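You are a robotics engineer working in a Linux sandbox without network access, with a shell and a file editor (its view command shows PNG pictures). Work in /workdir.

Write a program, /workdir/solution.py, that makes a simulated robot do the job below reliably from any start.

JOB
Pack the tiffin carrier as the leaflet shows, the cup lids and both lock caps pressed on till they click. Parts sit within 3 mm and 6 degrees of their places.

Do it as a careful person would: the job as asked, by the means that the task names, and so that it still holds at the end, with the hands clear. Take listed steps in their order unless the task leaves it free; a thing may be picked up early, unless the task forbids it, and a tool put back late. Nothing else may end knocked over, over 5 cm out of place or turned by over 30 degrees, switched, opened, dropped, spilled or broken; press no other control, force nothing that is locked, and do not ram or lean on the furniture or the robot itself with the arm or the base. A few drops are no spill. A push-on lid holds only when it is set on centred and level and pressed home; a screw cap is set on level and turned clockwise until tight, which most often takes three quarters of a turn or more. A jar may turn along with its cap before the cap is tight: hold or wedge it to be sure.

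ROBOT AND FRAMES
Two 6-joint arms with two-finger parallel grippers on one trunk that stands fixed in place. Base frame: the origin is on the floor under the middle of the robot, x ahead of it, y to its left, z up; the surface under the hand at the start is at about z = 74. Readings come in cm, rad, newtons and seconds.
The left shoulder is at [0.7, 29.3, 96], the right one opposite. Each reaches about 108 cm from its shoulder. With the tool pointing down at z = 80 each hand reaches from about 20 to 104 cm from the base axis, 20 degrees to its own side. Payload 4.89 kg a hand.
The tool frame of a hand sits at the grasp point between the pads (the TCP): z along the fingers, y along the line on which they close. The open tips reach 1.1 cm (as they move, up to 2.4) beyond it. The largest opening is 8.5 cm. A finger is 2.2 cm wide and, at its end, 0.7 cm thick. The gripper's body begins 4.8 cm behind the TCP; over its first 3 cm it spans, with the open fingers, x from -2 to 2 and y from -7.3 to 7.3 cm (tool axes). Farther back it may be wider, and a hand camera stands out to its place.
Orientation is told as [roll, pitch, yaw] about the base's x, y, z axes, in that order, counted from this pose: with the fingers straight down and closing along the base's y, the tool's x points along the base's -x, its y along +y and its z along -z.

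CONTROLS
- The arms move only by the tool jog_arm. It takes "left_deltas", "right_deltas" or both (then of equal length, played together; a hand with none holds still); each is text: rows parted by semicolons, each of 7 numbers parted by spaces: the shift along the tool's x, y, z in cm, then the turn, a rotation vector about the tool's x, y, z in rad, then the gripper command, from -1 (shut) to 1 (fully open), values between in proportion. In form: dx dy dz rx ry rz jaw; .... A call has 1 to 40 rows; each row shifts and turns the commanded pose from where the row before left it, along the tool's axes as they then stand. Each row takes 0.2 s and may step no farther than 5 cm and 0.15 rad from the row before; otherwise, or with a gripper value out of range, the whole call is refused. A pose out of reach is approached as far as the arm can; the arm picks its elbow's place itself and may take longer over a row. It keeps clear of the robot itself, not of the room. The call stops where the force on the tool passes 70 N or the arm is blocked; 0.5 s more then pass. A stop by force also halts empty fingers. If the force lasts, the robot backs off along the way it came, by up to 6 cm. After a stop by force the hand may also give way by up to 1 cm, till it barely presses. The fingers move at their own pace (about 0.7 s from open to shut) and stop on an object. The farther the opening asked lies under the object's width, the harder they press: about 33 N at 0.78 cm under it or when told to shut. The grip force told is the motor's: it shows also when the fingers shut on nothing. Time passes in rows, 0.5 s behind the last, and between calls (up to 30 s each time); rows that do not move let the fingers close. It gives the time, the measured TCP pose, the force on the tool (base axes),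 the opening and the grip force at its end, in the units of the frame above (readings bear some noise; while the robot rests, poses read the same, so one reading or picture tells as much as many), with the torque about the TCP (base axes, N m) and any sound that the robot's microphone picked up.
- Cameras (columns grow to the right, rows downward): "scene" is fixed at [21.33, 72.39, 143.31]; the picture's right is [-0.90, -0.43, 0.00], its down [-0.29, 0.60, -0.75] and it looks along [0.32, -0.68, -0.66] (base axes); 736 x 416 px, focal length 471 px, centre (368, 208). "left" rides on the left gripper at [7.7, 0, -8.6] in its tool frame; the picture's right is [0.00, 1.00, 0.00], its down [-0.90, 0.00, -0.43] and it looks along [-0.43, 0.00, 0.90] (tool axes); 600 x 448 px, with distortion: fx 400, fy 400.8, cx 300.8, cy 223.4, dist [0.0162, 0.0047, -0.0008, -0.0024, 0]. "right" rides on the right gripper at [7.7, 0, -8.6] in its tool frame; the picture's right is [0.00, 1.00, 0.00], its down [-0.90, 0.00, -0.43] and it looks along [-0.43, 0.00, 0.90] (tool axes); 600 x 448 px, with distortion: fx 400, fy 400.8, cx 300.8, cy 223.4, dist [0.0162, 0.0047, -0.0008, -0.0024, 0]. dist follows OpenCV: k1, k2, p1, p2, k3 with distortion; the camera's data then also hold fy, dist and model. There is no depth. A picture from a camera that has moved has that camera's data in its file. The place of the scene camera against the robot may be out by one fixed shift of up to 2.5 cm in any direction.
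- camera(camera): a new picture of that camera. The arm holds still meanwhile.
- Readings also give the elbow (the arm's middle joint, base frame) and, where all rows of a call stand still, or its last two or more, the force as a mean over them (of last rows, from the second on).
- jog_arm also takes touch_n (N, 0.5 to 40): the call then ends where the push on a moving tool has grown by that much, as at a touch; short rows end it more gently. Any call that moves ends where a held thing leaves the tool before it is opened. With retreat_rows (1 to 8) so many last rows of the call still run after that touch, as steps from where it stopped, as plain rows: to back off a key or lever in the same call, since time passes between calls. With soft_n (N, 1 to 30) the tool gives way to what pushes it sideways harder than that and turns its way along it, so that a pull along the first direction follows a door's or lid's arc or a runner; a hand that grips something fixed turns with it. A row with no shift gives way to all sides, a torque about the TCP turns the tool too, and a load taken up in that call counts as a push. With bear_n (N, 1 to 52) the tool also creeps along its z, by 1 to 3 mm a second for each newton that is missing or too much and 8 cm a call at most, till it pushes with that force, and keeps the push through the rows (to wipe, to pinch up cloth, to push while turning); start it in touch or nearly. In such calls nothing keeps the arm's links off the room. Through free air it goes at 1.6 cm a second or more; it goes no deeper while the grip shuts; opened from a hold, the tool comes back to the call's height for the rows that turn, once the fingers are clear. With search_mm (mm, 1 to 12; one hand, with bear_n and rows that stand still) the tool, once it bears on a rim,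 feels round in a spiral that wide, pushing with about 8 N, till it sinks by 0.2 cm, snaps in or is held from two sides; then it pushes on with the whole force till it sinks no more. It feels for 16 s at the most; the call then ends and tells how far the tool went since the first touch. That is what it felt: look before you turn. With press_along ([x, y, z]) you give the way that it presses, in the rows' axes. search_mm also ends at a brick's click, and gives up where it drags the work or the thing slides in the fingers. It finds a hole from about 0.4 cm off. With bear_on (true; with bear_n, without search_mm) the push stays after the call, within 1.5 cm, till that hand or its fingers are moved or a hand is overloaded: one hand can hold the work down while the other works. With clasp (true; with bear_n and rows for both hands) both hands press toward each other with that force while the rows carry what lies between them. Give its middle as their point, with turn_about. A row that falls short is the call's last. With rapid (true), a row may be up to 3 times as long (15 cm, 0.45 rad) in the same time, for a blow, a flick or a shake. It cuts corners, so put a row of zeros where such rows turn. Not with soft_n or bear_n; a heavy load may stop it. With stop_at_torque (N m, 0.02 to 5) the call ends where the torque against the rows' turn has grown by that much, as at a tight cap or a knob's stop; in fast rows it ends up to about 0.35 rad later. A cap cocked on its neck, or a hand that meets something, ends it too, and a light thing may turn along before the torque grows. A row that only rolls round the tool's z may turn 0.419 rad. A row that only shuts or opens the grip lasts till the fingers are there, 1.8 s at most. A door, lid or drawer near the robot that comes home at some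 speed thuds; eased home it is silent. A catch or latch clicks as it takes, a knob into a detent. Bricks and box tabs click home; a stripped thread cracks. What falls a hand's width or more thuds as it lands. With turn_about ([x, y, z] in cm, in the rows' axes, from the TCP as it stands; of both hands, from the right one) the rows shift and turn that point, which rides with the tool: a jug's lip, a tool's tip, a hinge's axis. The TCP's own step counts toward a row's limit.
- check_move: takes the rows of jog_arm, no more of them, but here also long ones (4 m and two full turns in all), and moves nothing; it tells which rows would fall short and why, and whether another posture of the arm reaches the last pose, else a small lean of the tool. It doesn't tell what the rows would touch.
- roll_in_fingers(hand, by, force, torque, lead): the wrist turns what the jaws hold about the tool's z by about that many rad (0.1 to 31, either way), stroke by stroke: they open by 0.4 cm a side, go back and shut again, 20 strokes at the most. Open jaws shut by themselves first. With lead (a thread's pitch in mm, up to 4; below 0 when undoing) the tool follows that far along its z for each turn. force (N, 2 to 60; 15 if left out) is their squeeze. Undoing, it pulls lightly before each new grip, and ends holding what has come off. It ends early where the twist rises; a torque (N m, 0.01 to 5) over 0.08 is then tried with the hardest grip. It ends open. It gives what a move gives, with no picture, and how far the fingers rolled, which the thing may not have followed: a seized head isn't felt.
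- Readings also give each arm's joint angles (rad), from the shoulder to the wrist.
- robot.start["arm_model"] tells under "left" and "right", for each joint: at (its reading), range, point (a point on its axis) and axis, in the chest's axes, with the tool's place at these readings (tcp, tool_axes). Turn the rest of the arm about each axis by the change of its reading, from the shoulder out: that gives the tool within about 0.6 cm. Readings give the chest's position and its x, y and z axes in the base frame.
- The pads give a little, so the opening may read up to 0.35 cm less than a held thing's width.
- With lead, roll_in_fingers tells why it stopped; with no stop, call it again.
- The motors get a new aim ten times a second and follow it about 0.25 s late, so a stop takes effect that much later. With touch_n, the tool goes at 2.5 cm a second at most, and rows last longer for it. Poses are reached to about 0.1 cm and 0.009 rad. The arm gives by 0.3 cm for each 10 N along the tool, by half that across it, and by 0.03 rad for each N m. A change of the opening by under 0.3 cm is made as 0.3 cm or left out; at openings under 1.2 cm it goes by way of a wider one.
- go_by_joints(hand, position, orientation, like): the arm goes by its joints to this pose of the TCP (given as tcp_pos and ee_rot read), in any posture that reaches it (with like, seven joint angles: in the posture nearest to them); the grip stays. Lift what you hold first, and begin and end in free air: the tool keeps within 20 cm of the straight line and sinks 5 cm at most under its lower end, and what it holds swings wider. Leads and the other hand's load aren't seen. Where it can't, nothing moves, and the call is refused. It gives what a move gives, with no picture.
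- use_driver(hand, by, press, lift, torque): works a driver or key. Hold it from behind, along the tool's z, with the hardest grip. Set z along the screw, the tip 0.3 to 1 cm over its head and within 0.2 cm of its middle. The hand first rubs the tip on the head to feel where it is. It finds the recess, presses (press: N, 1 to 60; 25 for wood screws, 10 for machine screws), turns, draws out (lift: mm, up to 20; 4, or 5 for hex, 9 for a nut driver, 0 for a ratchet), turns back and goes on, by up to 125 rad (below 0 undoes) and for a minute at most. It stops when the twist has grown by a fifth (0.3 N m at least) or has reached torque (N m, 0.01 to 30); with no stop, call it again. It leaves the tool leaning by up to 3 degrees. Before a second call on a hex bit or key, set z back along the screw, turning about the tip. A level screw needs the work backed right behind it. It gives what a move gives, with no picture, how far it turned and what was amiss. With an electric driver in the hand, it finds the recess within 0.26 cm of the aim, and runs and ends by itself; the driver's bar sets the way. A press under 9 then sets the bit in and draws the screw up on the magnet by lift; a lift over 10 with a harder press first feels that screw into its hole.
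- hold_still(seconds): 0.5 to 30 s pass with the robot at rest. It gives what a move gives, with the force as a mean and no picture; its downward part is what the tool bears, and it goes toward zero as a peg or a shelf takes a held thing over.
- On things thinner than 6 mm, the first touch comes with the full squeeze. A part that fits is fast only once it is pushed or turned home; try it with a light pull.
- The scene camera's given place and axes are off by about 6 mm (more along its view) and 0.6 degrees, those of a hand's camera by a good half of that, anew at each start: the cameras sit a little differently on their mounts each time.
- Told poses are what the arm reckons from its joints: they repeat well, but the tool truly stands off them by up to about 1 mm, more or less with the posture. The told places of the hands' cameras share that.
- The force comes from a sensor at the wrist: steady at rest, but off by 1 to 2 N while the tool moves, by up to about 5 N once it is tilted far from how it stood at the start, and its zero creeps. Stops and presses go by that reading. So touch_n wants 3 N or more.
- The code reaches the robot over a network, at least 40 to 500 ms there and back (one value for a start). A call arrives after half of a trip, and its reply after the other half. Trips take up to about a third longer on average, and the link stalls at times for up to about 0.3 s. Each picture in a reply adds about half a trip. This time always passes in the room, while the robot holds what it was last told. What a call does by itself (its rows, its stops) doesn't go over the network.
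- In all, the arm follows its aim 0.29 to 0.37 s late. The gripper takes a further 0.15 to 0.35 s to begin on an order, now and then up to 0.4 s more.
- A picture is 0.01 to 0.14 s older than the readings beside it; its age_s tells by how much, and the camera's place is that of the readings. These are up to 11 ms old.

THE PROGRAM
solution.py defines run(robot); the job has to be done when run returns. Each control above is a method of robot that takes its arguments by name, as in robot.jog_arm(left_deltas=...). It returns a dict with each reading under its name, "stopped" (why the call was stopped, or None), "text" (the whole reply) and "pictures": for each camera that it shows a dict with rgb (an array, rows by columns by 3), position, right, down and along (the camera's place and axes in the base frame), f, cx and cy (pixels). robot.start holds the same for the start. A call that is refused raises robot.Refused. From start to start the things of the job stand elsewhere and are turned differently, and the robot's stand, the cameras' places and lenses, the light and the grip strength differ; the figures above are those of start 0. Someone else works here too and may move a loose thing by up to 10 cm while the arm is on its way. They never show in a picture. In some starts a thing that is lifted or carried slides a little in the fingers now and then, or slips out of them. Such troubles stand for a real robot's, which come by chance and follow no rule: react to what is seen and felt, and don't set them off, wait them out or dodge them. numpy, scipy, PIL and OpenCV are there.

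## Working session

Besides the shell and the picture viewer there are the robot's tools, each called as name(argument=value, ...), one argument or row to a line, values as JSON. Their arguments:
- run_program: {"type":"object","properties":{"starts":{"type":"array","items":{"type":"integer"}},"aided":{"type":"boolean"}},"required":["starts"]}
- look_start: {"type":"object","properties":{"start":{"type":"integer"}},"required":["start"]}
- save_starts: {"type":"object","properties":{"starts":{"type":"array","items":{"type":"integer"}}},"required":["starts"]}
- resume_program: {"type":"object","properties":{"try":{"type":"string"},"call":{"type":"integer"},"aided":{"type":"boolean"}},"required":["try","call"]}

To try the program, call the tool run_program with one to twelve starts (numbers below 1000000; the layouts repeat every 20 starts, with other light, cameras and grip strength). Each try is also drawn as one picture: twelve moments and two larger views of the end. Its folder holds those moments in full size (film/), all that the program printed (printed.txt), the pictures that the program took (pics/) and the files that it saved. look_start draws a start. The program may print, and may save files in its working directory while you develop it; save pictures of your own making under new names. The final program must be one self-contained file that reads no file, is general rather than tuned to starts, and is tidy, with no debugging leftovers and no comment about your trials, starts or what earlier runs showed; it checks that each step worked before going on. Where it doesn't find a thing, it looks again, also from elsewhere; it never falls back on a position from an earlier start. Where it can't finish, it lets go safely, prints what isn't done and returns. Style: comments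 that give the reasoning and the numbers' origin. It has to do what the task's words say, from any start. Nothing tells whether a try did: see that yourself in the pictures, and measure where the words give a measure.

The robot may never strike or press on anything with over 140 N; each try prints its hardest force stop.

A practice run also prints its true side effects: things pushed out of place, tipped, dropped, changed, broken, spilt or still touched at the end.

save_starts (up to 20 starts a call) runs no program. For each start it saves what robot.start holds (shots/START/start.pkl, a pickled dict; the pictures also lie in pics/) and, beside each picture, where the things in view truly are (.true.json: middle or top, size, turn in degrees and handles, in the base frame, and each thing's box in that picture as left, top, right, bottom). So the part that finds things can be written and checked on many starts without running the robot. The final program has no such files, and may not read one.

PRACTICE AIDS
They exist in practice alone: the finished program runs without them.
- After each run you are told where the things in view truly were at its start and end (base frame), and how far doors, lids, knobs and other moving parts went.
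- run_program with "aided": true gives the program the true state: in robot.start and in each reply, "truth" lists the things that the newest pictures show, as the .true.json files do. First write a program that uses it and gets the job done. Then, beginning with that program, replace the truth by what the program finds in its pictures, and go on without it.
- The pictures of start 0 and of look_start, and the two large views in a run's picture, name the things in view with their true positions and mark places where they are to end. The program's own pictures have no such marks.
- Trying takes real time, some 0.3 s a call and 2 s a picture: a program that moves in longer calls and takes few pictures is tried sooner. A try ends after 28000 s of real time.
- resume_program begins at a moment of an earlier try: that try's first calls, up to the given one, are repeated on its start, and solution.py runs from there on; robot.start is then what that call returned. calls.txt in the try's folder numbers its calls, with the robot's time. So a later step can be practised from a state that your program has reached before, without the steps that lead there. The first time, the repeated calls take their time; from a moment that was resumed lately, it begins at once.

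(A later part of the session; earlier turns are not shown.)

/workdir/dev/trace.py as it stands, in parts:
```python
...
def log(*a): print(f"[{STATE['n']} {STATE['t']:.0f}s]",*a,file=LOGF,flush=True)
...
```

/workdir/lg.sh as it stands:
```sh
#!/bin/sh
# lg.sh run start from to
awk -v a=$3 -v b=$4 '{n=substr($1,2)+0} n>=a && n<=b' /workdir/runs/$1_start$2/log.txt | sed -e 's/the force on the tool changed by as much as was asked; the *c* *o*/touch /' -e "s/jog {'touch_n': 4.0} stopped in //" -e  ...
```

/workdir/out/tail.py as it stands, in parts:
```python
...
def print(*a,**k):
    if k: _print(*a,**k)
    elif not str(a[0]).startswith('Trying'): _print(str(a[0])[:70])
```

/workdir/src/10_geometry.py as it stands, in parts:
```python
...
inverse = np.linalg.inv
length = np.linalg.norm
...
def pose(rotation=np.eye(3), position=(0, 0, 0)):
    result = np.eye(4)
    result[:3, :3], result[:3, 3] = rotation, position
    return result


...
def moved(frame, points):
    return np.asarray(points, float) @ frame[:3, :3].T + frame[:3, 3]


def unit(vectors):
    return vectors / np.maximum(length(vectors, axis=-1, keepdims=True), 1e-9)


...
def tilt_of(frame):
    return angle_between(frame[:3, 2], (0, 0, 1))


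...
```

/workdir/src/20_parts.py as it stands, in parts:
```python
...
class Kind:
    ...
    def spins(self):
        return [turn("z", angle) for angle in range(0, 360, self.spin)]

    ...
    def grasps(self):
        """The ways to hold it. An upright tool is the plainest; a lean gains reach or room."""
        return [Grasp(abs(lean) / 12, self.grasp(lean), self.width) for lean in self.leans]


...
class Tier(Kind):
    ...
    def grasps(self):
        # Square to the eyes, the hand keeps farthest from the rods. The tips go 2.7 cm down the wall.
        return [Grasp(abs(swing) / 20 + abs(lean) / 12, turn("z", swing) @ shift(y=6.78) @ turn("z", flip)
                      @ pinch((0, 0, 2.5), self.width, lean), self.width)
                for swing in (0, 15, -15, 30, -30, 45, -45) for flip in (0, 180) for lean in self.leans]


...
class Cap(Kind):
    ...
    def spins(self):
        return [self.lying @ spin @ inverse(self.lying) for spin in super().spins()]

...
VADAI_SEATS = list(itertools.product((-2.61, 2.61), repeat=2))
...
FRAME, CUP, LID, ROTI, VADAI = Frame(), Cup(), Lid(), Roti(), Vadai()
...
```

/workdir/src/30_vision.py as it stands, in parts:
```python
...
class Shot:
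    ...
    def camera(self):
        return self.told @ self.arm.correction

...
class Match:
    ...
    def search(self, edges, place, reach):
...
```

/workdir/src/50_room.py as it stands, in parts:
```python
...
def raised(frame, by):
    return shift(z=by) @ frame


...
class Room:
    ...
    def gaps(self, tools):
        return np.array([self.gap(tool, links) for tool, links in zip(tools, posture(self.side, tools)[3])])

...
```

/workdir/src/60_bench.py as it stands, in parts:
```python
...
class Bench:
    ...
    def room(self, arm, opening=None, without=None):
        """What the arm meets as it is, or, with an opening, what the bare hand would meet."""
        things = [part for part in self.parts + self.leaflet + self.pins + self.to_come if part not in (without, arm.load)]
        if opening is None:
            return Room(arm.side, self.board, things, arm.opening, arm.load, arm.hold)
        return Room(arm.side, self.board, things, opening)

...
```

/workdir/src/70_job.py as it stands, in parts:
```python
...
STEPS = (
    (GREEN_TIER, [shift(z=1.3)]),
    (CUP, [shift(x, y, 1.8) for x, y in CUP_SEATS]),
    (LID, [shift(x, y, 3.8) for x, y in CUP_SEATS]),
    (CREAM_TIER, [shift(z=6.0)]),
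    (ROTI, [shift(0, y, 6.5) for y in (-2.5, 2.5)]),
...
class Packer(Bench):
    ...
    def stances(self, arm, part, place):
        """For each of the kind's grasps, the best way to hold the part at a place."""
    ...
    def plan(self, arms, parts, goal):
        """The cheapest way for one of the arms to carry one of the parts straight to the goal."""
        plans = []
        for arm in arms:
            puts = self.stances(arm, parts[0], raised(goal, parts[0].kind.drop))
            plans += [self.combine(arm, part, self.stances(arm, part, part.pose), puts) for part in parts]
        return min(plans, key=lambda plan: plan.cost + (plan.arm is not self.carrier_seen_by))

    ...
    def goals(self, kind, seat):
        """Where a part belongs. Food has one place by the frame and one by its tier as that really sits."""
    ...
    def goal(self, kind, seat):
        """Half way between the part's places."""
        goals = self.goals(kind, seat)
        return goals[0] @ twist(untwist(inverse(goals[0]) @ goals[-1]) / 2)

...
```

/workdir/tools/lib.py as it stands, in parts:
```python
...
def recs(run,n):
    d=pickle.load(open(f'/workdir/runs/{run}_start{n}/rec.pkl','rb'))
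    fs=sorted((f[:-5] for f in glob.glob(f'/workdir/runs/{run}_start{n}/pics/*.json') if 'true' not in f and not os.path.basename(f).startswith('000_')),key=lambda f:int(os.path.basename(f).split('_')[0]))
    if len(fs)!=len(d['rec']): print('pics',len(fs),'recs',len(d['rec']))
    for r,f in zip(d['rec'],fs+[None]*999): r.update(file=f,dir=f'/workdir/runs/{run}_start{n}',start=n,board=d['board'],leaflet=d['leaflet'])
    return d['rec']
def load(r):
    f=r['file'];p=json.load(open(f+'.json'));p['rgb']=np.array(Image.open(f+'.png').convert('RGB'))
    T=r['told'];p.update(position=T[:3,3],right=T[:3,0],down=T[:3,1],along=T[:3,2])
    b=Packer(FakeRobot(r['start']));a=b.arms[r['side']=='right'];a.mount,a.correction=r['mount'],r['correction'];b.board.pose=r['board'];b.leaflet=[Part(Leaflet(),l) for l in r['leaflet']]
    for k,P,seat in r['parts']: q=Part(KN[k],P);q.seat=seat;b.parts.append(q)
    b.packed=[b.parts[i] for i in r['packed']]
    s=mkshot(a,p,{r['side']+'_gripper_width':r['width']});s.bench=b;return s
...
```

```bash
cd /workdir; ./lg.sh 035 240 243 262 200; sed -n 250,260p runs/035_start240/calls.txt; ls runs/035_start240; python3 - <<'E'
import pickle,numpy as np
np.set_printoptions(suppress=True,precision=2,linewidth=200)
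R=pickle.load(open('/workdir/runs/035_start240/rec.pkl','rb'))['rec']
for r in R:
    if 243<r['n']<263: print(r['n'],r['where'][-2:],(r['told']@np.linalg.inv(r['mount']))[:3,3],r['width'],[t['centre'] for t in r['truth'] if 'roti' in t['name']], r['hold'][:3,3])
E
```

```text
[243 700s] measure roti parcel [58.12 43.82 75.55] sc 0.87 tilt 0 err[0.02 0.02 -0.05] tilt 0/0 dyaw -0.2
[243 700s] carry left cost 5.1 g0.0 pick 0.3/5.35 put 4.8/4.45 lean 0,0 to [66.97 -9.54 81.79]
[250 721s] picked w 4.02 gf 20.2
[253 735s] hold [0.01 0. 0.09][0. 0. 0.3] sc 0.78 was err[-0.08 -0.11 -0.04] tilt 0/0 dyaw -0.4 now err[-0.08 -0.1 -0.13] tilt 0/0 dyaw -0.8
[253 735s] carrier sc 0.80 n 61 d [0.07 0.03 0.] 0.1 err[0.06 0.03 -0.01] tilt 0/0 dyaw 0.5
[262 755s] measure roti parcel [67.04 -9.49 83.06] sc 0.89 tilt 0 err[-0.06 0.01 -0.04] tilt 0/0 dyaw -0.3
[262 755s] carrier sc 0.84 n 203 d [-0.04 -0.01 0.06] -0.1 err[0.02 0.02 0.06] tilt 0/0 dyaw 0.4
[262 755s] sits True [0.01 -0.02 -0.05]
[262 755s] ATTEMPT pink tier [0. 0. 10.7]
[262 755s] find_carrier
250 721.0 s jog_arm
251 731.3 s jog_arm
252 734.6 s jog_arm
253 734.9 s camera
254 736.6 s jog_arm
255 741.7 s jog_arm
256 743.4 s jog_arm
257 745.5 s jog_arm
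258 748.4 s jog_arm
259 751.2 s jog_arm
260 751.5 s camera
calls.txt
film
film.png
log.txt
pics
printed.txt
rec.pkl
solution.py
246 ['g', 'pick'] [58.1  43.8  83.38] 5.3 [[72.0, -9.4, 83.1], [58.1, 43.8, 75.6]] [-0.02  0.03  4.51]
253 ['g', 'check_hold'] [67.22 -9.41 91.74] 4.02 [[72.0, -9.4, 83.1], [67.3, -9.3, 88.9]] [0.   0.   4.48]
260 ['view_twice', 'view'] [ 66.27 -13.62  94.6 ] 8.5 [[72.3, -9.4, 83.1], [67.1, -9.5, 83.1]] [0.01 0.   4.57]
262 ['view_twice', 'view'] [66.58 -6.9  95.1 ] 8.5 [[72.3, -9.4, 83.1], [67.1, -9.5, 83.1]] [0.01 0.   4.57]
```

```bash
cd /workdir; cat > solution.py <<'E'
import numpy as np
def run(robot):
    side='left'
    def show(t):
        r=robot.camera(camera=side);print(t,r[side+'_tcp_pos'],r[side+'_gripper_width'],r[side+'_contact_force'],[(x['centre'],x['tilt']) for x in r['truth'] if 'roti' in x['name']])
    g=lambda w:2*w/8.53-1
    def go(dz,w,n): robot.jog_arm(left_deltas='; '.join([f'0 0 {dz/n} 0 0 0 {g(w)}']*n+[f'0 0 0 0 0 0 {g(w)}']*3))
    show('start');go(4.4,3.6,12);show('1.0 above');go(.5,3.6,5);show('.5');go(.25,3.6,3);show('.25');go(.25,3.6,3);show('0')
    go(0,4.45,1);show('open');go(-3,4.45,5);show('up')
E
```

```text
(no output)
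```

resume_program(
  try="035_start240",
  call=254,
  aided=true,
)

```text
start 240: the program crashed; ended at 737 s after 1 calls; force stops 0; side effects: tf parcel1 is still touched; picture: runs/036_start240/film.png
truly, at the start (base frame, cm): tiffin frame middle [69.5, -9.5, 84.4], turned -90.0 degrees; green tiffin tier middle [75.8, 35.0, 77.6], turned -22.0 degrees; cream tiffin tier middle [73.5, 9.0, 77.6], turned 0.0 degrees; pink tiffin tier middle [73.5, -28.0, 77.6], turned 0.0 degrees; dhal cup middle [60.5, 30.0, 76.5], turned -90.0 degrees; dhal cup middle [60.5, 21.5, 76.5], turned -90.0 degrees; roti parcel middle [57.5, 7.3, 76.6], turned 105.0 degrees; roti parcel middle [58.1, 43.8, 75.6], turned -123.0 degrees; vadai fritter middle [47.4, -25.7, 75.1], turned -90.0 degrees; vadai fritter middle [48.3, -41.0, 75.6], turned 12.0 degrees; vadai fritter middle [54.8, -25.1, 76.1], turned 36.0 degrees; vadai fritter middle [56.0, -40.7, 76.1], turned 155.0 degrees; tiffin cover middle [74.5, -45.3, 76.6], turned -90.0 degrees; tiffin handle middle [54.5, -9.5, 78.8], turned -90.0 degrees; orange cup lid middle [53.3, 30.0, 75.8], turned -90.0 degrees; orange cup lid middle [53.3, 21.0, 75.8], turned -90.0 degrees
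truly, at the end (base frame, cm): tiffin frame middle [69.5, -9.5, 84.4], turned -90.0 degrees; green tiffin tier middle [69.5, -9.4, 78.9], turned -90.0 degrees; cream tiffin tier middle [69.5, -9.5, 83.6], turned 90.0 degrees; pink tiffin tier middle [73.5, -28.0, 77.6], turned 0.0 degrees; roti parcel middle [72.0, -9.4, 83.1], turned 91.0 degrees; roti parcel middle [67.1, -9.5, 88.9], turned 91.0 degrees; vadai fritter middle [47.4, -25.7, 75.1], turned -90.0 degrees; vadai fritter middle [48.3, -41.0, 75.6], turned 12.0 degrees; vadai fritter middle [54.8, -25.1, 76.1], turned 36.0 degrees; vadai fritter middle [56.0, -40.7, 76.1], turned 155.0 degrees; tiffin cover middle [74.5, -45.3, 76.6], turned -90.0 degrees; tiffin handle middle [54.5, -9.5, 78.8], turned -90.0 degrees; brass lock cap middle [60.8, -52.5, 75.8], turned 117.0 degrees; brass lock cap middle [63.9, -43.3, 75.8], turned 128.0 degrees; brown work board middle [66.5, -9.5, 75.1], turned -90.0 degrees; tiffin leaflet middle [102.9, -23.8, 87.3], turned -103.0 degrees
Traceback (most recent call last):
  File "solution.py", line 8, in run
    show('start');go(4.4,3.6,12);show('1.0 above');go(.5,3.6,5);show('.5');go(.25,3.6,3);show('.25');go(.25,3.6,3);show('0')
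    ~~~~^^^^^^^^^
  File "solution.py", line 5, in show
    r=robot.camera(camera=side);print(t,r[side+'_tcp_pos'],r[side+'_gripper_width'],r[side+'_contact_force'],[(x['centre'],x['tilt']) for x in r['truth'] if 'roti' in x['name']])
                                        ~^^^^^^^^^^^^^^^^^
KeyError: 'left_tcp_pos'
```

```bash
cd /workdir; cat > solution.py <<'E'
import numpy as np
def run(robot):
    side='left';last=[robot.start]
    def show(t):
        r=robot.camera(camera=side);q=last[0];print(t,q[side+'_tcp_pos'],q[side+'_gripper_width'],q[side+'_contact_force'],[(x['centre'],x['tilt']) for x in r['truth'] if 'roti' in x['name']])
    g=lambda w:2*w/8.53-1
    def go(dz,w,n): last[0]=robot.jog_arm(left_deltas='; '.join([f'0 0 {dz/n} 0 0 0 {g(w)}']*n+[f'0 0 0 0 0 0 {g(w)}']*3))
    show('start');go(4.4,3.6,12);show('1.0 above');go(.5,3.6,5);show('.5');go(.25,3.6,3);show('.25');go(.25,3.6,3);show('0')
    go(0,4.45,1);show('open');go(-3,4.45,5);show('up')
E
```

```text
(no output)
```

resume_program(
  try="035_start240",
  call=254,
  aided=true,
)

```text
start 240: the program ran to its end; ended at 755 s after 13 calls; force stops 0; side effects: none; picture: runs/037_start240/film.png
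truly, at the start (base frame, cm): tiffin frame middle [69.5, -9.5, 84.4], turned -90.0 degrees; green tiffin tier middle [75.8, 35.0, 77.6], turned -22.0 degrees; cream tiffin tier middle [73.5, 9.0, 77.6], turned 0.0 degrees; pink tiffin tier middle [73.5, -28.0, 77.6], turned 0.0 degrees; dhal cup middle [60.5, 30.0, 76.5], turned -90.0 degrees; dhal cup middle [60.5, 21.5, 76.5], turned -90.0 degrees; roti parcel middle [57.5, 7.3, 76.6], turned 105.0 degrees; roti parcel middle [58.1, 43.8, 75.6], turned -123.0 degrees; vadai fritter middle [47.4, -25.7, 75.1], turned -90.0 degrees; vadai fritter middle [48.3, -41.0, 75.6], turned 12.0 degrees; vadai fritter middle [54.8, -25.1, 76.1], turned 36.0 degrees; vadai fritter middle [56.0, -40.7, 76.1], turned 155.0 degrees; tiffin cover middle [74.5, -45.3, 76.6], turned -90.0 degrees; tiffin handle middle [54.5, -9.5, 78.8], turned -90.0 degrees; orange cup lid middle [53.3, 30.0, 75.8], turned -90.0 degrees; orange cup lid middle [53.3, 21.0, 75.8], turned -90.0 degrees
truly, at the end (base frame, cm): tiffin frame middle [69.5, -9.5, 84.4], turned -90.0 degrees; green tiffin tier middle [69.5, -9.4, 78.9], turned -90.0 degrees; cream tiffin tier middle [69.5, -9.5, 83.6], turned 90.0 degrees; pink tiffin tier middle [73.5, -28.0, 77.6], turned 0.0 degrees; roti parcel middle [72.3, -9.4, 83.1], turned 91.0 degrees; roti parcel middle [67.1, -9.5, 83.1], turned 91.0 degrees; vadai fritter middle [47.4, -25.7, 75.1], turned -90.0 degrees; vadai fritter middle [48.3, -41.0, 75.6], turned 12.0 degrees; vadai fritter middle [54.8, -25.1, 76.1], turned 36.0 degrees; vadai fritter middle [56.0, -40.7, 76.1], turned 155.0 degrees; tiffin cover middle [74.5, -45.3, 76.6], turned -90.0 degrees; tiffin handle middle [54.5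, -9.5, 78.8], turned -90.0 degrees; brass lock cap middle [60.8, -52.5, 75.8], turned 117.0 degrees; brass lock cap middle [63.9, -43.3, 75.8], turned 128.0 degrees; brown work board middle [66.5, -9.5, 75.1], turned -90.0 degrees; tiffin leaflet middle [102.9, -23.8, 87.3], turned -103.0 degrees
start [67.01, -9.64, 91.74] 4.02 [0.2, 0.3, -0.8] [([72.0, -9.4, 83.1], 0), ([67.1, -9.5, 88.9], 0)]
1.0 above [67.01, -9.62, 87.31] 4.02 [0.4, 0.0, -0.3] [([72.0, -9.4, 83.1], 0), ([67.1, -9.5, 84.5], 0)]
.5 [67.02, -9.61, 86.79] 4.02 [0.2, 0.1, -0.7] [([72.0, -9.4, 83.1], 0), ([67.1, -9.5, 84.0], 0)]
.25 [67.01, -9.63, 86.53] 4.02 [0.2, -0.1, -0.6] [([72.0, -9.4, 83.1], 0), ([67.1, -9.5, 83.7], 0)]
0 [67.01, -9.64, 86.32] 4.02 [0.0, 0.4, 0.0] [([72.0, -9.4, 83.1], 0), ([67.1, -9.5, 83.5], 0)]
open [67.01, -9.64, 86.32] 4.45 [0.2, 0.3, 0.1] [([72.3, -9.4, 83.1], 0), ([67.1, -9.5, 83.1], 0)]
up [67.01, -9.63, 89.25] 4.45 [0.2, -0.2, -0.1] [([72.3, -9.4, 83.1], 0), ([67.1, -9.5, 83.1], 0)]
```

```bash
cd /workdir; cat > solution.py <<'E'
import numpy as np
def run(robot):
    side='left';last=[robot.start]
    def show(t):
        r=robot.camera(camera=side);q=last[0];print(t,q[side+'_tcp_pos'][2],q[side+'_gripper_width'],q[side+'_gripper_force'],[(x['centre'][::2]) for x in r['truth'] if 'roti' in x['name']])
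    g=lambda w:2*w/8.53-1
    def go(dz,w,n): last[0]=robot.jog_arm(left_deltas='; '.join([f'0 0 {dz/n} 0 0 0 {g(w)}']*n+[f'0 0 0 0 0 0 {g(w)}']*3))
    go(4.4,3.6,12);go(1,3.6,8);show('0')
    for w in (3.91,4.22,4.53,4.84,5.15): go(0,w,1);show(w)
E
```

```text
(no output)
```

resume_program(
  try="035_start240",
  call=254,
  aided=true,
)

```text
start 240: the program ran to its end; ended at 756 s after 13 calls; force stops 0; side effects: none; picture: runs/038_start240/film.png
truly, at the start (base frame, cm): tiffin frame middle [69.5, -9.5, 84.4], turned -90.0 degrees; green tiffin tier middle [75.8, 35.0, 77.6], turned -22.0 degrees; cream tiffin tier middle [73.5, 9.0, 77.6], turned 0.0 degrees; pink tiffin tier middle [73.5, -28.0, 77.6], turned 0.0 degrees; dhal cup middle [60.5, 30.0, 76.5], turned -90.0 degrees; dhal cup middle [60.5, 21.5, 76.5], turned -90.0 degrees; roti parcel middle [57.5, 7.3, 76.6], turned 105.0 degrees; roti parcel middle [58.1, 43.8, 75.6], turned -123.0 degrees; vadai fritter middle [47.4, -25.7, 75.1], turned -90.0 degrees; vadai fritter middle [48.3, -41.0, 75.6], turned 12.0 degrees; vadai fritter middle [54.8, -25.1, 76.1], turned 36.0 degrees; vadai fritter middle [56.0, -40.7, 76.1], turned 155.0 degrees; tiffin cover middle [74.5, -45.3, 76.6], turned -90.0 degrees; tiffin handle middle [54.5, -9.5, 78.8], turned -90.0 degrees; orange cup lid middle [53.3, 30.0, 75.8], turned -90.0 degrees; orange cup lid middle [53.3, 21.0, 75.8], turned -90.0 degrees
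truly, at the end (base frame, cm): tiffin frame middle [69.5, -9.5, 84.4], turned -90.0 degrees; green tiffin tier middle [69.5, -9.4, 78.9], turned -90.0 degrees; cream tiffin tier middle [69.5, -9.5, 83.6], turned 90.0 degrees; pink tiffin tier middle [73.5, -28.0, 77.6], turned 0.0 degrees; roti parcel middle [72.4, -9.5, 83.1], turned 91.0 degrees; roti parcel middle [67.1, -9.5, 83.1], turned 91.0 degrees; vadai fritter middle [47.4, -25.7, 75.1], turned -90.0 degrees; vadai fritter middle [48.3, -41.0, 75.6], turned 12.0 degrees; vadai fritter middle [54.8, -25.1, 76.1], turned 36.0 degrees; vadai fritter middle [56.0, -40.7, 76.1], turned 155.0 degrees; tiffin cover middle [74.5, -45.3, 76.6], turned -90.0 degrees; tiffin handle middle [54.5, -9.5, 78.8], turned -90.0 degrees; brass lock cap middle [60.8, -52.5, 75.8], turned 117.0 degrees; brass lock cap middle [63.9, -43.3, 75.8], turned 128.0 degrees; brown work board middle [66.5, -9.5, 75.1], turned -90.0 degrees; tiffin leaflet middle [102.9, -23.8, 87.3], turned -103.0 degrees
0 86.36 4.02 20.3 [[72.0, 83.1], [67.1, 83.5]]
3.91 86.36 4.02 1.7 [[72.3, 83.1], [67.1, 83.1]]
4.22 86.36 4.29 0.1 [[72.3, 83.1], [67.1, 83.1]]
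4.53 86.36 4.6 0.0 [[72.3, 83.1], [67.1, 83.1]]
4.84 86.36 4.88 0.0 [[72.3, 83.1], [67.1, 83.1]]
5.15 86.36 5.19 0.0 [[72.4, 83.1], [67.1, 83.1]]
```

```bash
cd /workdir; cat > solution.py <<'E'
import numpy as np
def run(robot):
    side='left';last=[robot.start]
    def show(t):
        r=robot.camera(camera=side);q=last[0];print(t,q[side+'_tcp_pos'][2],q[side+'_gripper_width'],q[side+'_gripper_force'],[(x['centre'],x['yaw']) for x in r['truth'] if 'roti' in x['name']])
    g=lambda w:2*w/8.53-1
    def go(dz,w,n): last[0]=robot.jog_arm(left_deltas='; '.join([f'0 0 {dz/n} 0 0 0 {g(w)}']*n+[f'0 0 0 0 0 0 {g(w)}']*3))
    go(4.4,3.6,12);go(.4,3.6,4);show('0')
    for k in range(4):
        go(0,4.35,1);show('open');go(.95,4.35,8);go(0,3.6,1);go(-.95,3.6,8);show('held')
    go(0,4.85,1);show('open')
E
```

```text
(no output)
```

resume_program(
  try="035_start240",
  call=254,
  aided=true,
)

```text
start 240: the program ran to its end; ended at 790 s after 29 calls; force stops 0; side effects: none; picture: runs/039_start240/film.png
truly, at the start (base frame, cm): tiffin frame middle [69.5, -9.5, 84.4], turned -90.0 degrees; green tiffin tier middle [75.8, 35.0, 77.6], turned -22.0 degrees; cream tiffin tier middle [73.5, 9.0, 77.6], turned 0.0 degrees; pink tiffin tier middle [73.5, -28.0, 77.6], turned 0.0 degrees; dhal cup middle [60.5, 30.0, 76.5], turned -90.0 degrees; dhal cup middle [60.5, 21.5, 76.5], turned -90.0 degrees; roti parcel middle [57.5, 7.3, 76.6], turned 105.0 degrees; roti parcel middle [58.1, 43.8, 75.6], turned -123.0 degrees; vadai fritter middle [47.4, -25.7, 75.1], turned -90.0 degrees; vadai fritter middle [48.3, -41.0, 75.6], turned 12.0 degrees; vadai fritter middle [54.8, -25.1, 76.1], turned 36.0 degrees; vadai fritter middle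 [56.0, -40.7, 76.1], turned 155.0 degrees; tiffin cover middle [74.5, -45.3, 76.6], turned -90.0 degrees; tiffin handle middle [54.5, -9.5, 78.8], turned -90.0 degrees; orange cup lid middle [53.3, 30.0, 75.8], turned -90.0 degrees; orange cup lid middle [53.3, 21.0, 75.8], turned -90.0 degrees
truly, at the end (base frame, cm): tiffin frame middle [69.5, -9.5, 84.4], turned -90.0 degrees; green tiffin tier middle [69.5, -9.4, 78.9], turned -90.0 degrees; cream tiffin tier middle [69.5, -9.6, 83.6], turned 90.0 degrees; pink tiffin tier middle [73.5, -28.0, 77.6], turned 0.0 degrees; roti parcel middle [71.7, -9.5, 83.1], turned 90.0 degrees; roti parcel middle [67.2, -9.4, 83.1], turned 91.0 degrees; vadai fritter middle [47.4, -25.7, 75.1], turned -90.0 degrees; vadai fritter middle [48.3, -41.0, 75.6], turned 12.0 degrees; vadai fritter middle [54.8, -25.1, 76.1], turned 36.0 degrees; vadai fritter middle [56.0, -40.7, 76.1], turned 155.0 degrees; tiffin cover middle [74.5, -45.3, 76.6], turned -90.0 degrees; tiffin handle middle [54.5, -9.5, 78.8], turned -90.0 degrees; brass lock cap middle [60.8, -52.5, 75.8], turned 117.0 degrees; brass lock cap middle [63.9, -43.3, 75.8], turned 128.0 degrees; brown work board middle [66.5, -9.5, 75.1], turned -90.0 degrees; tiffin leaflet middle [102.9, -23.8, 87.3], turned -103.0 degrees
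0 86.92 4.02 20.3 [([72.0, -9.4, 83.1], 91.0), ([67.1, -9.5, 84.1], 91.0)]
open 86.93 4.33 0.1 [([72.0, -9.4, 83.1], 91.0), ([67.1, -9.5, 83.1], 91.0)]
held 86.84 4.02 20.4 [([72.0, -9.4, 83.1], 91.0), ([67.0, -9.4, 83.7], 91.0)]
open 86.84 4.33 0.1 [([72.0, -9.4, 83.1], 91.0), ([67.0, -9.4, 83.1], 91.0)]
held 86.82 4.02 20.1 [([71.8, -9.4, 83.1], 91.0), ([67.0, -9.4, 83.6], 91.0)]
open 86.91 4.33 0.0 [([71.8, -9.4, 83.1], 91.0), ([67.0, -9.4, 83.1], 91.0)]
held 86.98 3.55 0.5 [([71.7, -9.5, 83.1], 90.0), ([67.1, -9.4, 83.1], 91.0)]
open 86.92 4.37 0.1 [([71.7, -9.5, 83.1], 90.0), ([67.1, -9.4, 83.1], 91.0)]
held 87.01 3.28 0.3 [([71.7, -9.5, 83.1], 90.0), ([67.2, -9.4, 83.1], 91.0)]
open 87.0 4.88 0.0 [([71.7, -9.5, 83.1], 90.0), ([67.2, -9.4, 83.1], 91.0)]
```

```bash
cd /workdir; export OMP_NUM_THREADS=1 OPENBLAS_NUM_THREADS=1; cat > tools/v5.py <<'E'
# movement of packed parts (against their tier) after they were passed as packed
import sys,glob,pickle,os,numpy as np,math,collections
K={'vadai':('vadai','pink'),'roti parcel':('roti','cream'),'dhal cup':('dhal','green')};out=collections.defaultdict(list)
for run in sys.argv[1:]:
  for d in sorted(glob.glob(f'/workdir/runs/{run}_start*')):
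    R=pickle.load(open(d+'/rec.pkl','rb'))['rec'];seen={}
    for i,r in enumerate(R[:-1]):
        for j in R[i+1]['packed']:
            k,P,seat=R[i+1]['parts'][j]
            if k not in K: continue
            g=lambda n:[t for t in r['truth'] if n in t['name']]
            T=[t for t in g(K[k][0]) if math.dist(t['centre'][:2],P[:2,3])<1 and t['centre'][2]-P[2,3]<2.5];H=g(K[k][1])
            if T and H: seen.setdefault((k,R[i+1]['packed'].index(j)),[]).append((np.array(T[0]['centre'][:2])-H[0]['centre'][:2],np.array(T[0]['centre'][:2]),r['n']))
    for (k,j),v in seen.items(): out[k].append((round(float(np.linalg.norm(v[-1][0]-v[0][0])),2),round(float(np.linalg.norm(v[-1][1]-v[0][1])),2),os.path.basename(d).replace('_start','/'),j))
for k,v in out.items(): print(k,len(v),sorted(collections.Counter(round(x[0],1) for x in v).items()),[x for x in v if x[0]>.19 and k!='roti parcel'])
E
python3 tools/v5.py 024 034 035; awk '/ATTEMPT vadai/{f=1} /ATTEMPT cover/{f=0} f' runs/035_start232/log.txt | grep -E "carry|sits|measure.*87\.[0-9]*\] sc|left [0-9]|!" | sed -e 's/  */ /g' | cut -c1-130
```

```text
dhal cup 67 [(0.0, 20), (0.1, 45), (0.2, 2)] [(0.2, 0.1, '034/218', 3), (0.22, 0.14, '034/225', 2)]
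roti parcel 66 [(0.0, 32), (0.1, 23), (0.2, 8), (0.3, 3)] []
vadai 132 [(0.0, 92), (0.1, 40)] []
[297 829s] carry right cost 4.0 g1.0 pick 0.0/5.55 put 2.9/5.55 lean 12,12 to [70.7 -8.14 86.65]
[340 911s] measure vadai [70.73 -8.09 87.33] sc 0.88 tilt 0 err[-0.07 -0.09 0.03] tilt 0/0
[340 911s] sits True [ 0.04 -0.02 -0.07]
[344 924s] carry right cost 3.9 g1.0 pick 0.0/5.55 put 2.8/5.55 lean 12,12 to [68.62 -3.33 86.65]
[377 989s] sits True [ 0.03 0.18 -0.13]
[381 1003s] carry right cost 4.8 g1.0 pick 0.3/5.55 put 3.5/5.55 lean 22,12 to [75.48 -6.09 86.68]
[426 1095s] measure vadai [75.66 -6.24 87.28] sc 0.84 tilt 0 err[-0.04 -0.14 -0.02] tilt 0/0
[426 1095s] sits True [ 0.05 -0.25 -0.14]
[430 1109s] carry right cost 4.1 g1.0 pick 0.2/5.55 put 2.9/5.55 lean 12,12 to [73.43 -1.26 86.67]
[469 1186s] sits True [-0.12 -0.02 -0.13]
```

```bash
cd /workdir; export OMP_NUM_THREADS=1 OPENBLAS_NUM_THREADS=1; cat > tools/v6.py <<'E'
exec(open('/workdir/tools/lib.py').read())
R=recs('035',232);r=[r for r in R if r['n']==430][0];s=load(r);b=s.bench
part=b.packed.pop();part.seat=None;seat=STEPS[6][1][2];goal=b.goal(VADAI,seat);print(part.middle,[moved(g,VADAI.middle) for g in b.goals(VADAI,seat)],tilt_of(part.pose))
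for arm in b.arms:
    print(arm.side,'pick',np.array([x.cost for x in b.stances(arm,part,part.pose)]),'put',np.array([x.cost for x in b.stances(arm,part,raised(goal,.35))]))
print(b.plan(b.arms,[part],goal).cost)
E
python3 tools/v6.py; ./lg.sh 035 232 381 426 200 | grep -v holds; python3 tools/t14.py 035 vadai 223 231 232 233 234 235 237 238 239 240 | awk '{print $1,$2,$4,$9,$10,$11,$15,$16,$21,$22}' | sort -t'|' -k2 -r | head -12
```

```text
[75.66 -6.24 87.28] [array([75.5 , -6.07, 87.42]), array([75.52, -6.03, 87.42])] 1.399712354245767e-05
left pick [inf inf inf inf inf inf inf inf inf inf] put [ inf 6.97 2.59  inf  inf 2.65 4.48 1.03 3.76 1.91]
right pick [inf inf inf inf inf inf inf inf inf inf] put [ inf 3.47 2.83  inf  inf 2.45 1.91 1.27 2.79 2.16]
inf
[381 1003s] measure vadai [48.5 -23.92 75.77] sc 0.92 tilt 34 err[-0. -0.12 0.07] tilt 34/33
[381 1003s] carry right cost 4.8 g1.0 pick 0.3/5.55 put 3.5/5.55 lean 22,12 to [75.48 -6.09 86.68]
[413 1052s] hold [0.02 0.01 0.05][-0. -0. 0.] sc 0.81 was err[-0. -0.09 0.06] tilt 34/33 now err[-0.01 -0.08 0.01] tilt 34/33
[413 1052s] picked w 4.08 gf 0.7
[416 1067s] hold [-0.02 -0.01 0.11][-0. -0. -0.] sc 0.85 was err[-0.11 -0.09 -0.04] tilt 0/1 now err[-0.11 -0.08 -0.14] tilt 0/1
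[416 1067s] carrier sc 0.89 n 50 d [0.03 0.02 0.] -0.0 err[-0. -0.08 0.18] tilt 0/0 dyaw 0.1
[426 1095s] measure vadai [75.66 -6.24 87.28] sc 0.84 tilt 0 err[-0.04 -0.14 -0.02] tilt 0/0
[426 1095s] carrier sc 0.88 n 146 d [-0.01 0.02 -0.01] 0.2 err[-0.01 -0.06 0.17] tilt 0/0 dyaw 0.3
[426 1095s] sits True [0.05 -0.25 -0.14]
[426 1095s] ATTEMPT vadai [2.61 2.61 11.2]
238 336 -12 +0.23 +0.07 |0.24| -0.07 +0.07 11 0
232 416 12 +0.21 +0.11 |0.23| +0.22 +0.02 1 0
238 425 12 +0.20 -0.07 |0.21| +0.28 -0.14 4 0
238 520 12 +0.20 +0.07 |0.21| +0.07 +0.07 8 0
237 500 12 +0.13 +0.14 |0.19| +0.21 +0.07 0 0
232 368 12 +0.12 +0.14 |0.19| +0.13 +0.06 0 0
231 459 12 +0.13 +0.14 |0.19| +0.07 +0.07 1 0
235 518 12 +0.13 -0.08 |0.15| +0.21 -0.07 2 0
234 448 12 -0.01 -0.14 |0.14| +0.07 -0.21 0 0
233 505 12 +0.13 +0.06 |0.14| +0.07 -0.07 3 0
234 490 -12 -0.13 -0.00 |0.13| -0.14 -0.14 1 0
239 336 -12 -0.13 -0.00 |0.13| -0.07 -0.07 1 0
```

```bash
cd /workdir; export OMP_NUM_THREADS=1 OPENBLAS_NUM_THREADS=1; cat > tools/v7.py <<'E'
import sys,glob,re,numpy as np,collections
np.set_printoptions(suppress=True,precision=2,linewidth=200)
O=collections.defaultdict(list);arr=lambda s:np.array([float(x) for x in s.split()])
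for run in sys.argv[1:]:
  for d in sorted(glob.glob(f'/workdir/runs/{run}_start*')):
    L=open(d+'/log.txt').read().split('\n')
    for a,b,c in zip(L,L[1:],L[2:]):
        m=re.search(r'measure ([a-z ]*) \[.*err\[([^]]*)\]',a);n=re.search(r'carrier .*err\[([^]]*)\]',b);s=re.search(r'sits \w+ \[([^]]*)\]',c)
        if m and n and s: O[m.group(1)].append(np.r_[arr(m.group(2))[2],arr(n.group(1))[2],arr(s.group(1))[2]])
for k,v in O.items(): v=np.array(v);print(k,len(v),'part z err, carrier z err, sits z: mean',v.mean(0),'sd',v.std(0))
E
python3 tools/v7.py 034 035; cat >> tools/v6.py <<'E'
arm=b.arms[1];room=b.room(arm,4.65,part);g=VADAI.grasps()[5]
print([round(room.gaps(np.array([part.pose@s@g.tool]))[0],2) for s in VADAI.spins()]);print(b.packed[-3].kind.name,b.packed[-3].pose[2,3],part.pose[2,3])
E
python3 tools/v6.py | tail -2; cat src/30_vision.py | sed -n 1,190p
```

```text
dhal cup 45 part z err, carrier z err, sits z: mean [-0.06 -0.   -0.01] sd [0.08 0.08 0.04]
cup lid 44 part z err, carrier z err, sits z: mean [-0.14  0.04 -0.03] sd [0.1  0.08 0.06]
roti parcel 45 part z err, carrier z err, sits z: mean [-0.02  0.05 -0.02] sd [0.07 0.08 0.04]
vadai 90 part z err, carrier z err, sits z: mean [-0.02  0.11 -0.07] sd [0.09 0.07 0.06]
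[np.float64(-0.23), np.float64(-0.17), np.float64(-0.37), np.float64(-0.37), np.float64(-0.4), np.float64(-0.62), np.float64(-0.63), np.float64(-0.63), np.float64(-0.6), np.float64(-0.37), np.float64(-0.37), np.float64(-0.73), np.float64(-0.23), np.float64(-0.17), np.float64(-0.37), np.float64(-0.37), np.float64(-0.4), np.float64(-0.62), np.float64(-0.63), np.float64(-0.63), np.float64(-0.6), np.float64(-0.37), np.float64(-0.37), np.float64(-0.73)]
pink tier 85.81505017483487 86.17620937065651

# ---------------------------------------------------------------------------- seeing

class Shot:
    """A hand camera's picture, with what is needed to lay a model over it."""

    def __init__(self, picture, arm):
        self.arm, self.tool, self.told = arm, arm.aim, told_camera(picture)
        self.focal = np.array([picture["f"], picture.get("fy", picture["f"])])
        self.centre = np.array([picture["cx"], picture["cy"]])
        self.lens = np.array(picture.get("dist", np.zeros(5)), float)
        rgb = cv2.GaussianBlur(picture["rgb"].astype(np.float32), (0, 0), 0.7)
        self.size = np.array(rgb.shape[1::-1])
        # Ratios of colours hold through shade and exposure; the added 4 tames the grain in the dark.
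        red, green, blue = cv2.split(np.log(rgb + 4))
        self.tinted = np.dstack([red - green, green - blue, rgb.mean(2)])
        # Where the red nears the top of its range, orange things are washed out by about this much.
        self.glare = 0.3 * np.clip((rgb[..., 0] - 220) / 30, 0, 1)
        # Each channel is scaled so that a step of 1 within two pixels stands clear of the grain.
        self.channels = [rgb.mean(2) / 7, ((red + green) / 2 - blue + self.glare) / 0.07, (green - blue) / 0.035,
                         (green - red) / 0.07, (red - 2 * green + blue) / 0.04]
        fingers = finger_boxes(arm.reading("gripper_width"))
        self.fingers = np.vstack([fingers, fingers[:, [0, 1, 3, 2, 4, 5]] * (1, 1, -1, -1, 1, 1)])
        self.load = None  # the outline of a held part, once `hide` has marked it

    @property
    def camera(self):
        return self.told @ self.arm.correction

    @property
    def eye(self):
        return self.camera[:3, 3]

    @property
    def colours(self):
        """Each pixel's log(red / green), log(green / blue) and brightness, as in white light."""
        return self.tinted - np.float32([*self.arm.tint, 0])

    def project(self, points):
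        local = moved(inverse(self.camera), points)
        x, y = (local[:, :2] / np.maximum(local[:, 2:], 0.1)).clip(-3, 3).T
        k1, k2, p1, p2 = self.lens[:4]
        r2 = x * x + y * y
        gain = 1 + k1 * r2 + k2 * r2 * r2
        return self.centre + self.focal * np.c_[x * gain + 2 * p1 * x * y + p2 * (r2 + 2 * x * x),
                                                y * gain + 2 * p2 * x * y + p1 * (r2 + 2 * y * y)]

    def point_at(self, pixel, z):
        """Where a pixel's ray meets a level plane. The lens bends it too little to matter here."""
        ray = self.camera[:3, :3] @ np.r_[(pixel - self.centre) / self.focal, 1]
        return self.eye + ray * (z - self.eye[2]) / min(ray[2], -0.05)

    def shows(self, points):
        """Which points lie in the picture and behind neither the fingers nor the load."""
        pixels = self.project(points)
        shown = ((pixels > 3) & (pixels < self.size - 4)).all(1)
        if self.load is not None:
            shown &= sample(self.load, pixels[:, None])[:, 0] == 0
        low = shown & (pixels[:, 1] > self.centre[1])  # the fingers are in the picture's lower half
        if low.any():
            to_tool = inverse(self.tool)
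            eye = moved(to_tool, self.eye)
            rays = (moved(to_tool, points[low]) - eye + 1e-9).T[:, None]
            sides = [(self.fingers[:, k::2] + grow - eye).T[..., None] / rays for k, grow in ((0, -0.05), (1, 0.05))]
            enter, leave = np.minimum(*sides).max(0), np.maximum(*sides).min(0)
            shown[low] = ~((enter < leave) & (enter > 0) & (enter < 0.97)).any(0)
        return shown

    def hide(self, points):
        self.load = np.zeros(self.size[::-1], np.uint8)
        hull = cv2.convexHull(self.project(points).astype(np.int32))
        cv2.fillConvexPoly(self.load, hull, 255)
        cv2.polylines(self.load, [hull], True, 255, 12)

    def mask(self, colour, leeway=0.0):
        low, high = np.reshape(colour, (2, 2)).T + self.arm.tint + [[-leeway], [leeway]]
        warmer, yellower, light = cv2.split(self.tinted)
        return np.uint8((warmer + self.glare > low[0]) & (warmer < high[0]) & (light > 25)
                        & (yellower + self.glare / 2 > low[1]) & (yellower < high[1]))


def sample(image, pixels):
    """The image's values at (..., 2) pixel positions."""
    grid = pixels.astype(np.float32).reshape(len(pixels), -1, 2)
    values = cv2.remap(image, grid, None, cv2.INTER_LINEAR, borderMode=cv2.BORDER_REPLICATE)
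    return values.reshape(pixels.shape[:-1] + image.shape[2:])


class Match:
    """A model's edges laid over a picture, each with the way to the nearest such edge in it."""

    def __init__(self, shot, kind, place, reach):
        edges = kind.edges_at(place, shot.eye)
        points = moved(place, edges[:, :3])
        shown = shot.shows(points)
        self.shot, self.enough_shown = shot, shown.mean() > kind.least_shown
        edges, self.points = edges[shown], points[shown]
        self.offset, self.found = np.zeros(len(edges)), np.zeros(len(edges), bool)
        self.pull = np.zeros((len(edges), 3))  # how a point's motion moves its edge, in px per cm
        if len(edges):
            self.search(edges, place, reach)

    def search(self, edges, place, reach):
        shot = self.shot
        pixels = shot.project(self.points)
        along = unit(shot.project(self.points + 0.01 * edges[:, 3:6] @ place[:3, :3].T) - pixels)
        outward = along[:, ::-1] * (-1, 1)
        steps = np.arange(-reach - 2, reach + 3)
        lines = (pixels[:, None, None] + outward[:, None, None] * steps[:, None, None]
                 + along[:, None, None] * np.array([-1, 0, 1])[:, None])
        profile = np.zeros((len(edges), len(steps)))
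        for channel in set(edges[:, 6].astype(int)):
            rows = edges[:, 6] == channel
            profile[rows] = sample(shot.channels[channel], lines[rows]).mean(2)
        fall = profile[:, :-2] - profile[:, 2:]
        before, here, after, steps = fall[:, :-2], fall[:, 1:-1], fall[:, 2:], steps[2:-2]
        merit = np.where((here >= before) & (here > after) & (here > 1),
                         np.sqrt(abs(here)) * np.exp(-(steps / reach) ** 2), 0)
        best = np.arange(len(edges)), merit.argmax(1)
        bend = np.minimum(before[best] - 2 * here[best] + after[best], -1e-6)
        self.offset = steps[best[1]] + np.clip((before[best] - after[best]) / bend / 2, -0.5, 0.5)
        self.found = merit[best] > 0
        local = moved(inverse(shot.camera), self.points)
        slope = np.c_[outward, -(outward * local[:, :2]).sum(1) / local[:, 2]]
        self.pull = shot.focal[0] / local[:, 2:] * slope @ shot.camera[:3, :3].T

    def levers(self, axes):
        """How the edges move with a twist of the part in these axes."""
        return np.c_[self.pull @ axes[:3, :3], np.cross(self.points - axes[:3, 3], self.pull) @ axes[:3, :3]]


def agreement(matches, within=1.5):
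    """The share of the shown edges that the pictures bear out; 0 where too little is shown."""
    if not any(match.enough_shown for match in matches):
        return 0.0
    return np.concatenate([m.found * np.exp(-(m.offset / within) ** 2 / 2) for m in matches]).mean()


def robust_step(matches, levers, reach, spread, so_far):
    """The least-squares step that closes the offsets, held by a prior and deaf to stray edges."""
    offsets = np.concatenate([match.offset for match in matches])
    found = np.concatenate([match.found for match in matches])
    stiffness = np.diag(1 / np.square(spread))
    step = np.zeros(len(spread))
    for scale in (reach, reach / 2, reach / 4, reach / 4):
        weights = found / (1 + ((offsets - levers @ step) / max(scale, 0.7)) ** 2) / max(scale, 1.5) ** 2
        step = np.linalg.solve((levers.T * weights) @ levers + stiffness,
                               (levers.T * weights) @ offsets - stiffness @ so_far)
    return step


def spread(x, y, z, roll, pitch, yaw):
    """How far a guess may be off, in cm and degrees."""
    return np.r_[x, y, z, np.radians([roll, pitch, yaw])] + 1e-4


LEVEL = spread(3, 3, 0.15, 0, 0, 20)
FREE = spread(3, 3, 2, 25, 25, 20)


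def fit(kind, guess, shots, doubt, reaches=(12, 8, 5, 3, 2), axes=None):
    """Moves a guessed pose until the part's edges lie on those in the pictures. Gives pose and agreement."""
    axes = shift(*moved(guess, kind.middle)) if axes is None else axes
    change, place = np.zeros(6), guess
    for reach in reaches:
        matches = [Match(shot, kind, place, reach) for shot in shots]
        change += robust_step(matches, np.vstack([m.levers(axes) for m in matches]), reach, doubt, change)
        place = axes @ twist(change) @ inverse(axes) @ guess
    return place, agreement([Match(shot, kind, place, 3) for shot in shots])


def best_fit(kind, guesses, shots, doubt, keep=3, reaches=(12, 8, 5, 3, 2), axes=None):
    """Fits from the most promising of several guesses and gives the best outcome."""
    if len(guesses) > keep:
        guesses = sorted(guesses, key=lambda guess: -agreement(
            [Match(shot, kind, guess, reaches[0]) for shot in shots], reaches[0] / 3))[:keep]
    return max((fit(kind, guess, shots, doubt, reaches, axes) for guess in guesses), key=lambda result: result[1])


def spun(kind, place, degrees):
    """The pose turned about the vertical through the part's mark."""
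    axis = shift(*moved(place, kind.mark))
    return axis @ turn("z", degrees) @ inverse(axis) @ place


def fit_any_yaw(kind, guess, shot, doubt):
    """As fit, for a part that may be turned any way about the vertical."""
    if kind.spin < 180 and abs(guess[2, 0 if kind is CAP else 2]) > 0.7:  # it is round
        return fit(kind, guess, [shot], doubt, (8, 5, 3))
    for step, reaches in ((15, (8, 5, 3)), (6, (4, 3, 2))):
```

```bash
cd /workdir; export OMP_NUM_THREADS=1 OPENBLAS_NUM_THREADS=1; cat > tools/v8.py <<'E'
exec(open('/workdir/tools/lib.py').read())
import re
O=[];arr=lambda s:np.array([float(x) for x in s.split()])
for run in sys.argv[1:]:
  for d in sorted(glob.glob(f'/workdir/runs/{run}_start*')):
    R=pickle.load(open(d+'/rec.pkl','rb'))['rec']
    for i,r in enumerate(R[:-3]):
        if not(r['load']=='vadai' and 'hover' in r['where'] and not R[i+1]['load']): continue
        tool=r['told']@inverse(r['mount']);q=R[i+1];m=moved(tool@q['hold'],VADAI.middle)
        def tr(rr,n):
            c=[t for t in rr['truth'] if n in t['name']];return np.array(min(c,key=lambda t:length((m-t['centre'])[:2]))['centre']) if c else None
        a,b,T=tr(r,'vadai'),tr(R[i+2],'vadai'),tr(r,'pink')
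        if a is None or b is None or T is None: continue
        P=[p for p in q['parts'] if p[0]=='pink tier'][0][1];s=moved(P,np.c_[VADAI_SEATS,[0]*4]);s=s[length(s[:,:2]-b[:2],axis=1).argmin()]
        te=moved(P,(0,0,2.6))-T;ax=np.array([[*unit(tool[:2,0]),0],[*unit(tool[:2,1]),0],[0,0,1]]);fin=b-(s-te);fin[2]=0
        lean=math.degrees(math.asin(tool[2,0]));pk=[x for x in R[:i] if 'pick' in x['where']][-1];pl=math.degrees(math.asin((pk['told']@inverse(pk['mount']))[2,0]))
        O.append(np.r_[lean,pl,ax@(m-a),ax@te,(ax@fin)[:2]])
O=np.array(O)
for L in (-12,0,12):
    v=O[abs(O[:,0]-L)<5];print(L,len(v),'hold err',v[:,2:5].mean(0),v[:,2:5].std(0),'tier err',v[:,5:8].mean(0),v[:,5:8].std(0),'final',v[:,8:].mean(0),v[:,8:].std(0))
    e=(v[:,5:7]-v[:,2:4]);print('    tier-hold',e.mean(0),e.std(0),'final-that',(v[:,8:]-e).mean(0),(v[:,8:]-e).std(0))
E
python3 tools/v8.py 034 035
```

```text
-12 46 hold err [-0.06 -0.02 -0.05] [0.11 0.1  0.11] tier err [-0.   -0.02  0.04] [0.09 0.1  0.07] final [-0.    0.01] [0.09 0.06]
    tier-hold [0.06 0.  ] [0.07 0.04] final-that [-0.06  0.01] [0.06 0.06]
0 0 hold err [nan nan nan] [nan nan nan] tier err [nan nan nan] [nan nan nan] final [nan nan] [nan nan]
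    tier-hold [nan nan] [nan nan] final-that [nan nan] [nan nan]
12 40 hold err [-0.02 -0.02 -0.06] [0.11 0.09 0.14] tier err [ 0.01 -0.02  0.05] [0.09 0.09 0.08] final [0.1  0.01] [0.08 0.08]
    tier-hold [ 0.03 -0.  ] [0.06 0.05] final-that [0.06 0.01] [0.07 0.08]/workdir/tools/v8.py:20: RuntimeWarning: Mean of empty slice.
  v=O[abs(O[:,0]-L)<5];print(L,len(v),'hold err',v[:,2:5].mean(0),v[:,2:5].std(0),'tier err',v[:,5:8].mean(0),v[:,5:8].std(0),'final',v[:,8:].mean(0),v[:,8:].std(0))
numpy/_core/_methods.py:136: RuntimeWarning: invalid value encountered in divide
  ret = um.true_divide(
numpy/_core/_methods.py:222: RuntimeWarning: Degrees of freedom <= 0 for slice
  ret = _var(a, axis=axis, dtype=dtype, out=out, ddof=ddof,
numpy/_core/_methods.py:180: RuntimeWarning: invalid value encountered in divide
  arrmean = um.true_divide(arrmean, div, out=arrmean,
numpy/_core/_methods.py:211: RuntimeWarning: invalid value encountered in divide
  ret = um.true_divide(
/workdir/tools/v8.py:21: RuntimeWarning: Mean of empty slice.
  e=(v[:,5:7]-v[:,2:4]);print('    tier-hold',e.mean(0),e.std(0),'final-that',(v[:,8:]-e).mean(0),(v[:,8:]-e).std(0))
```

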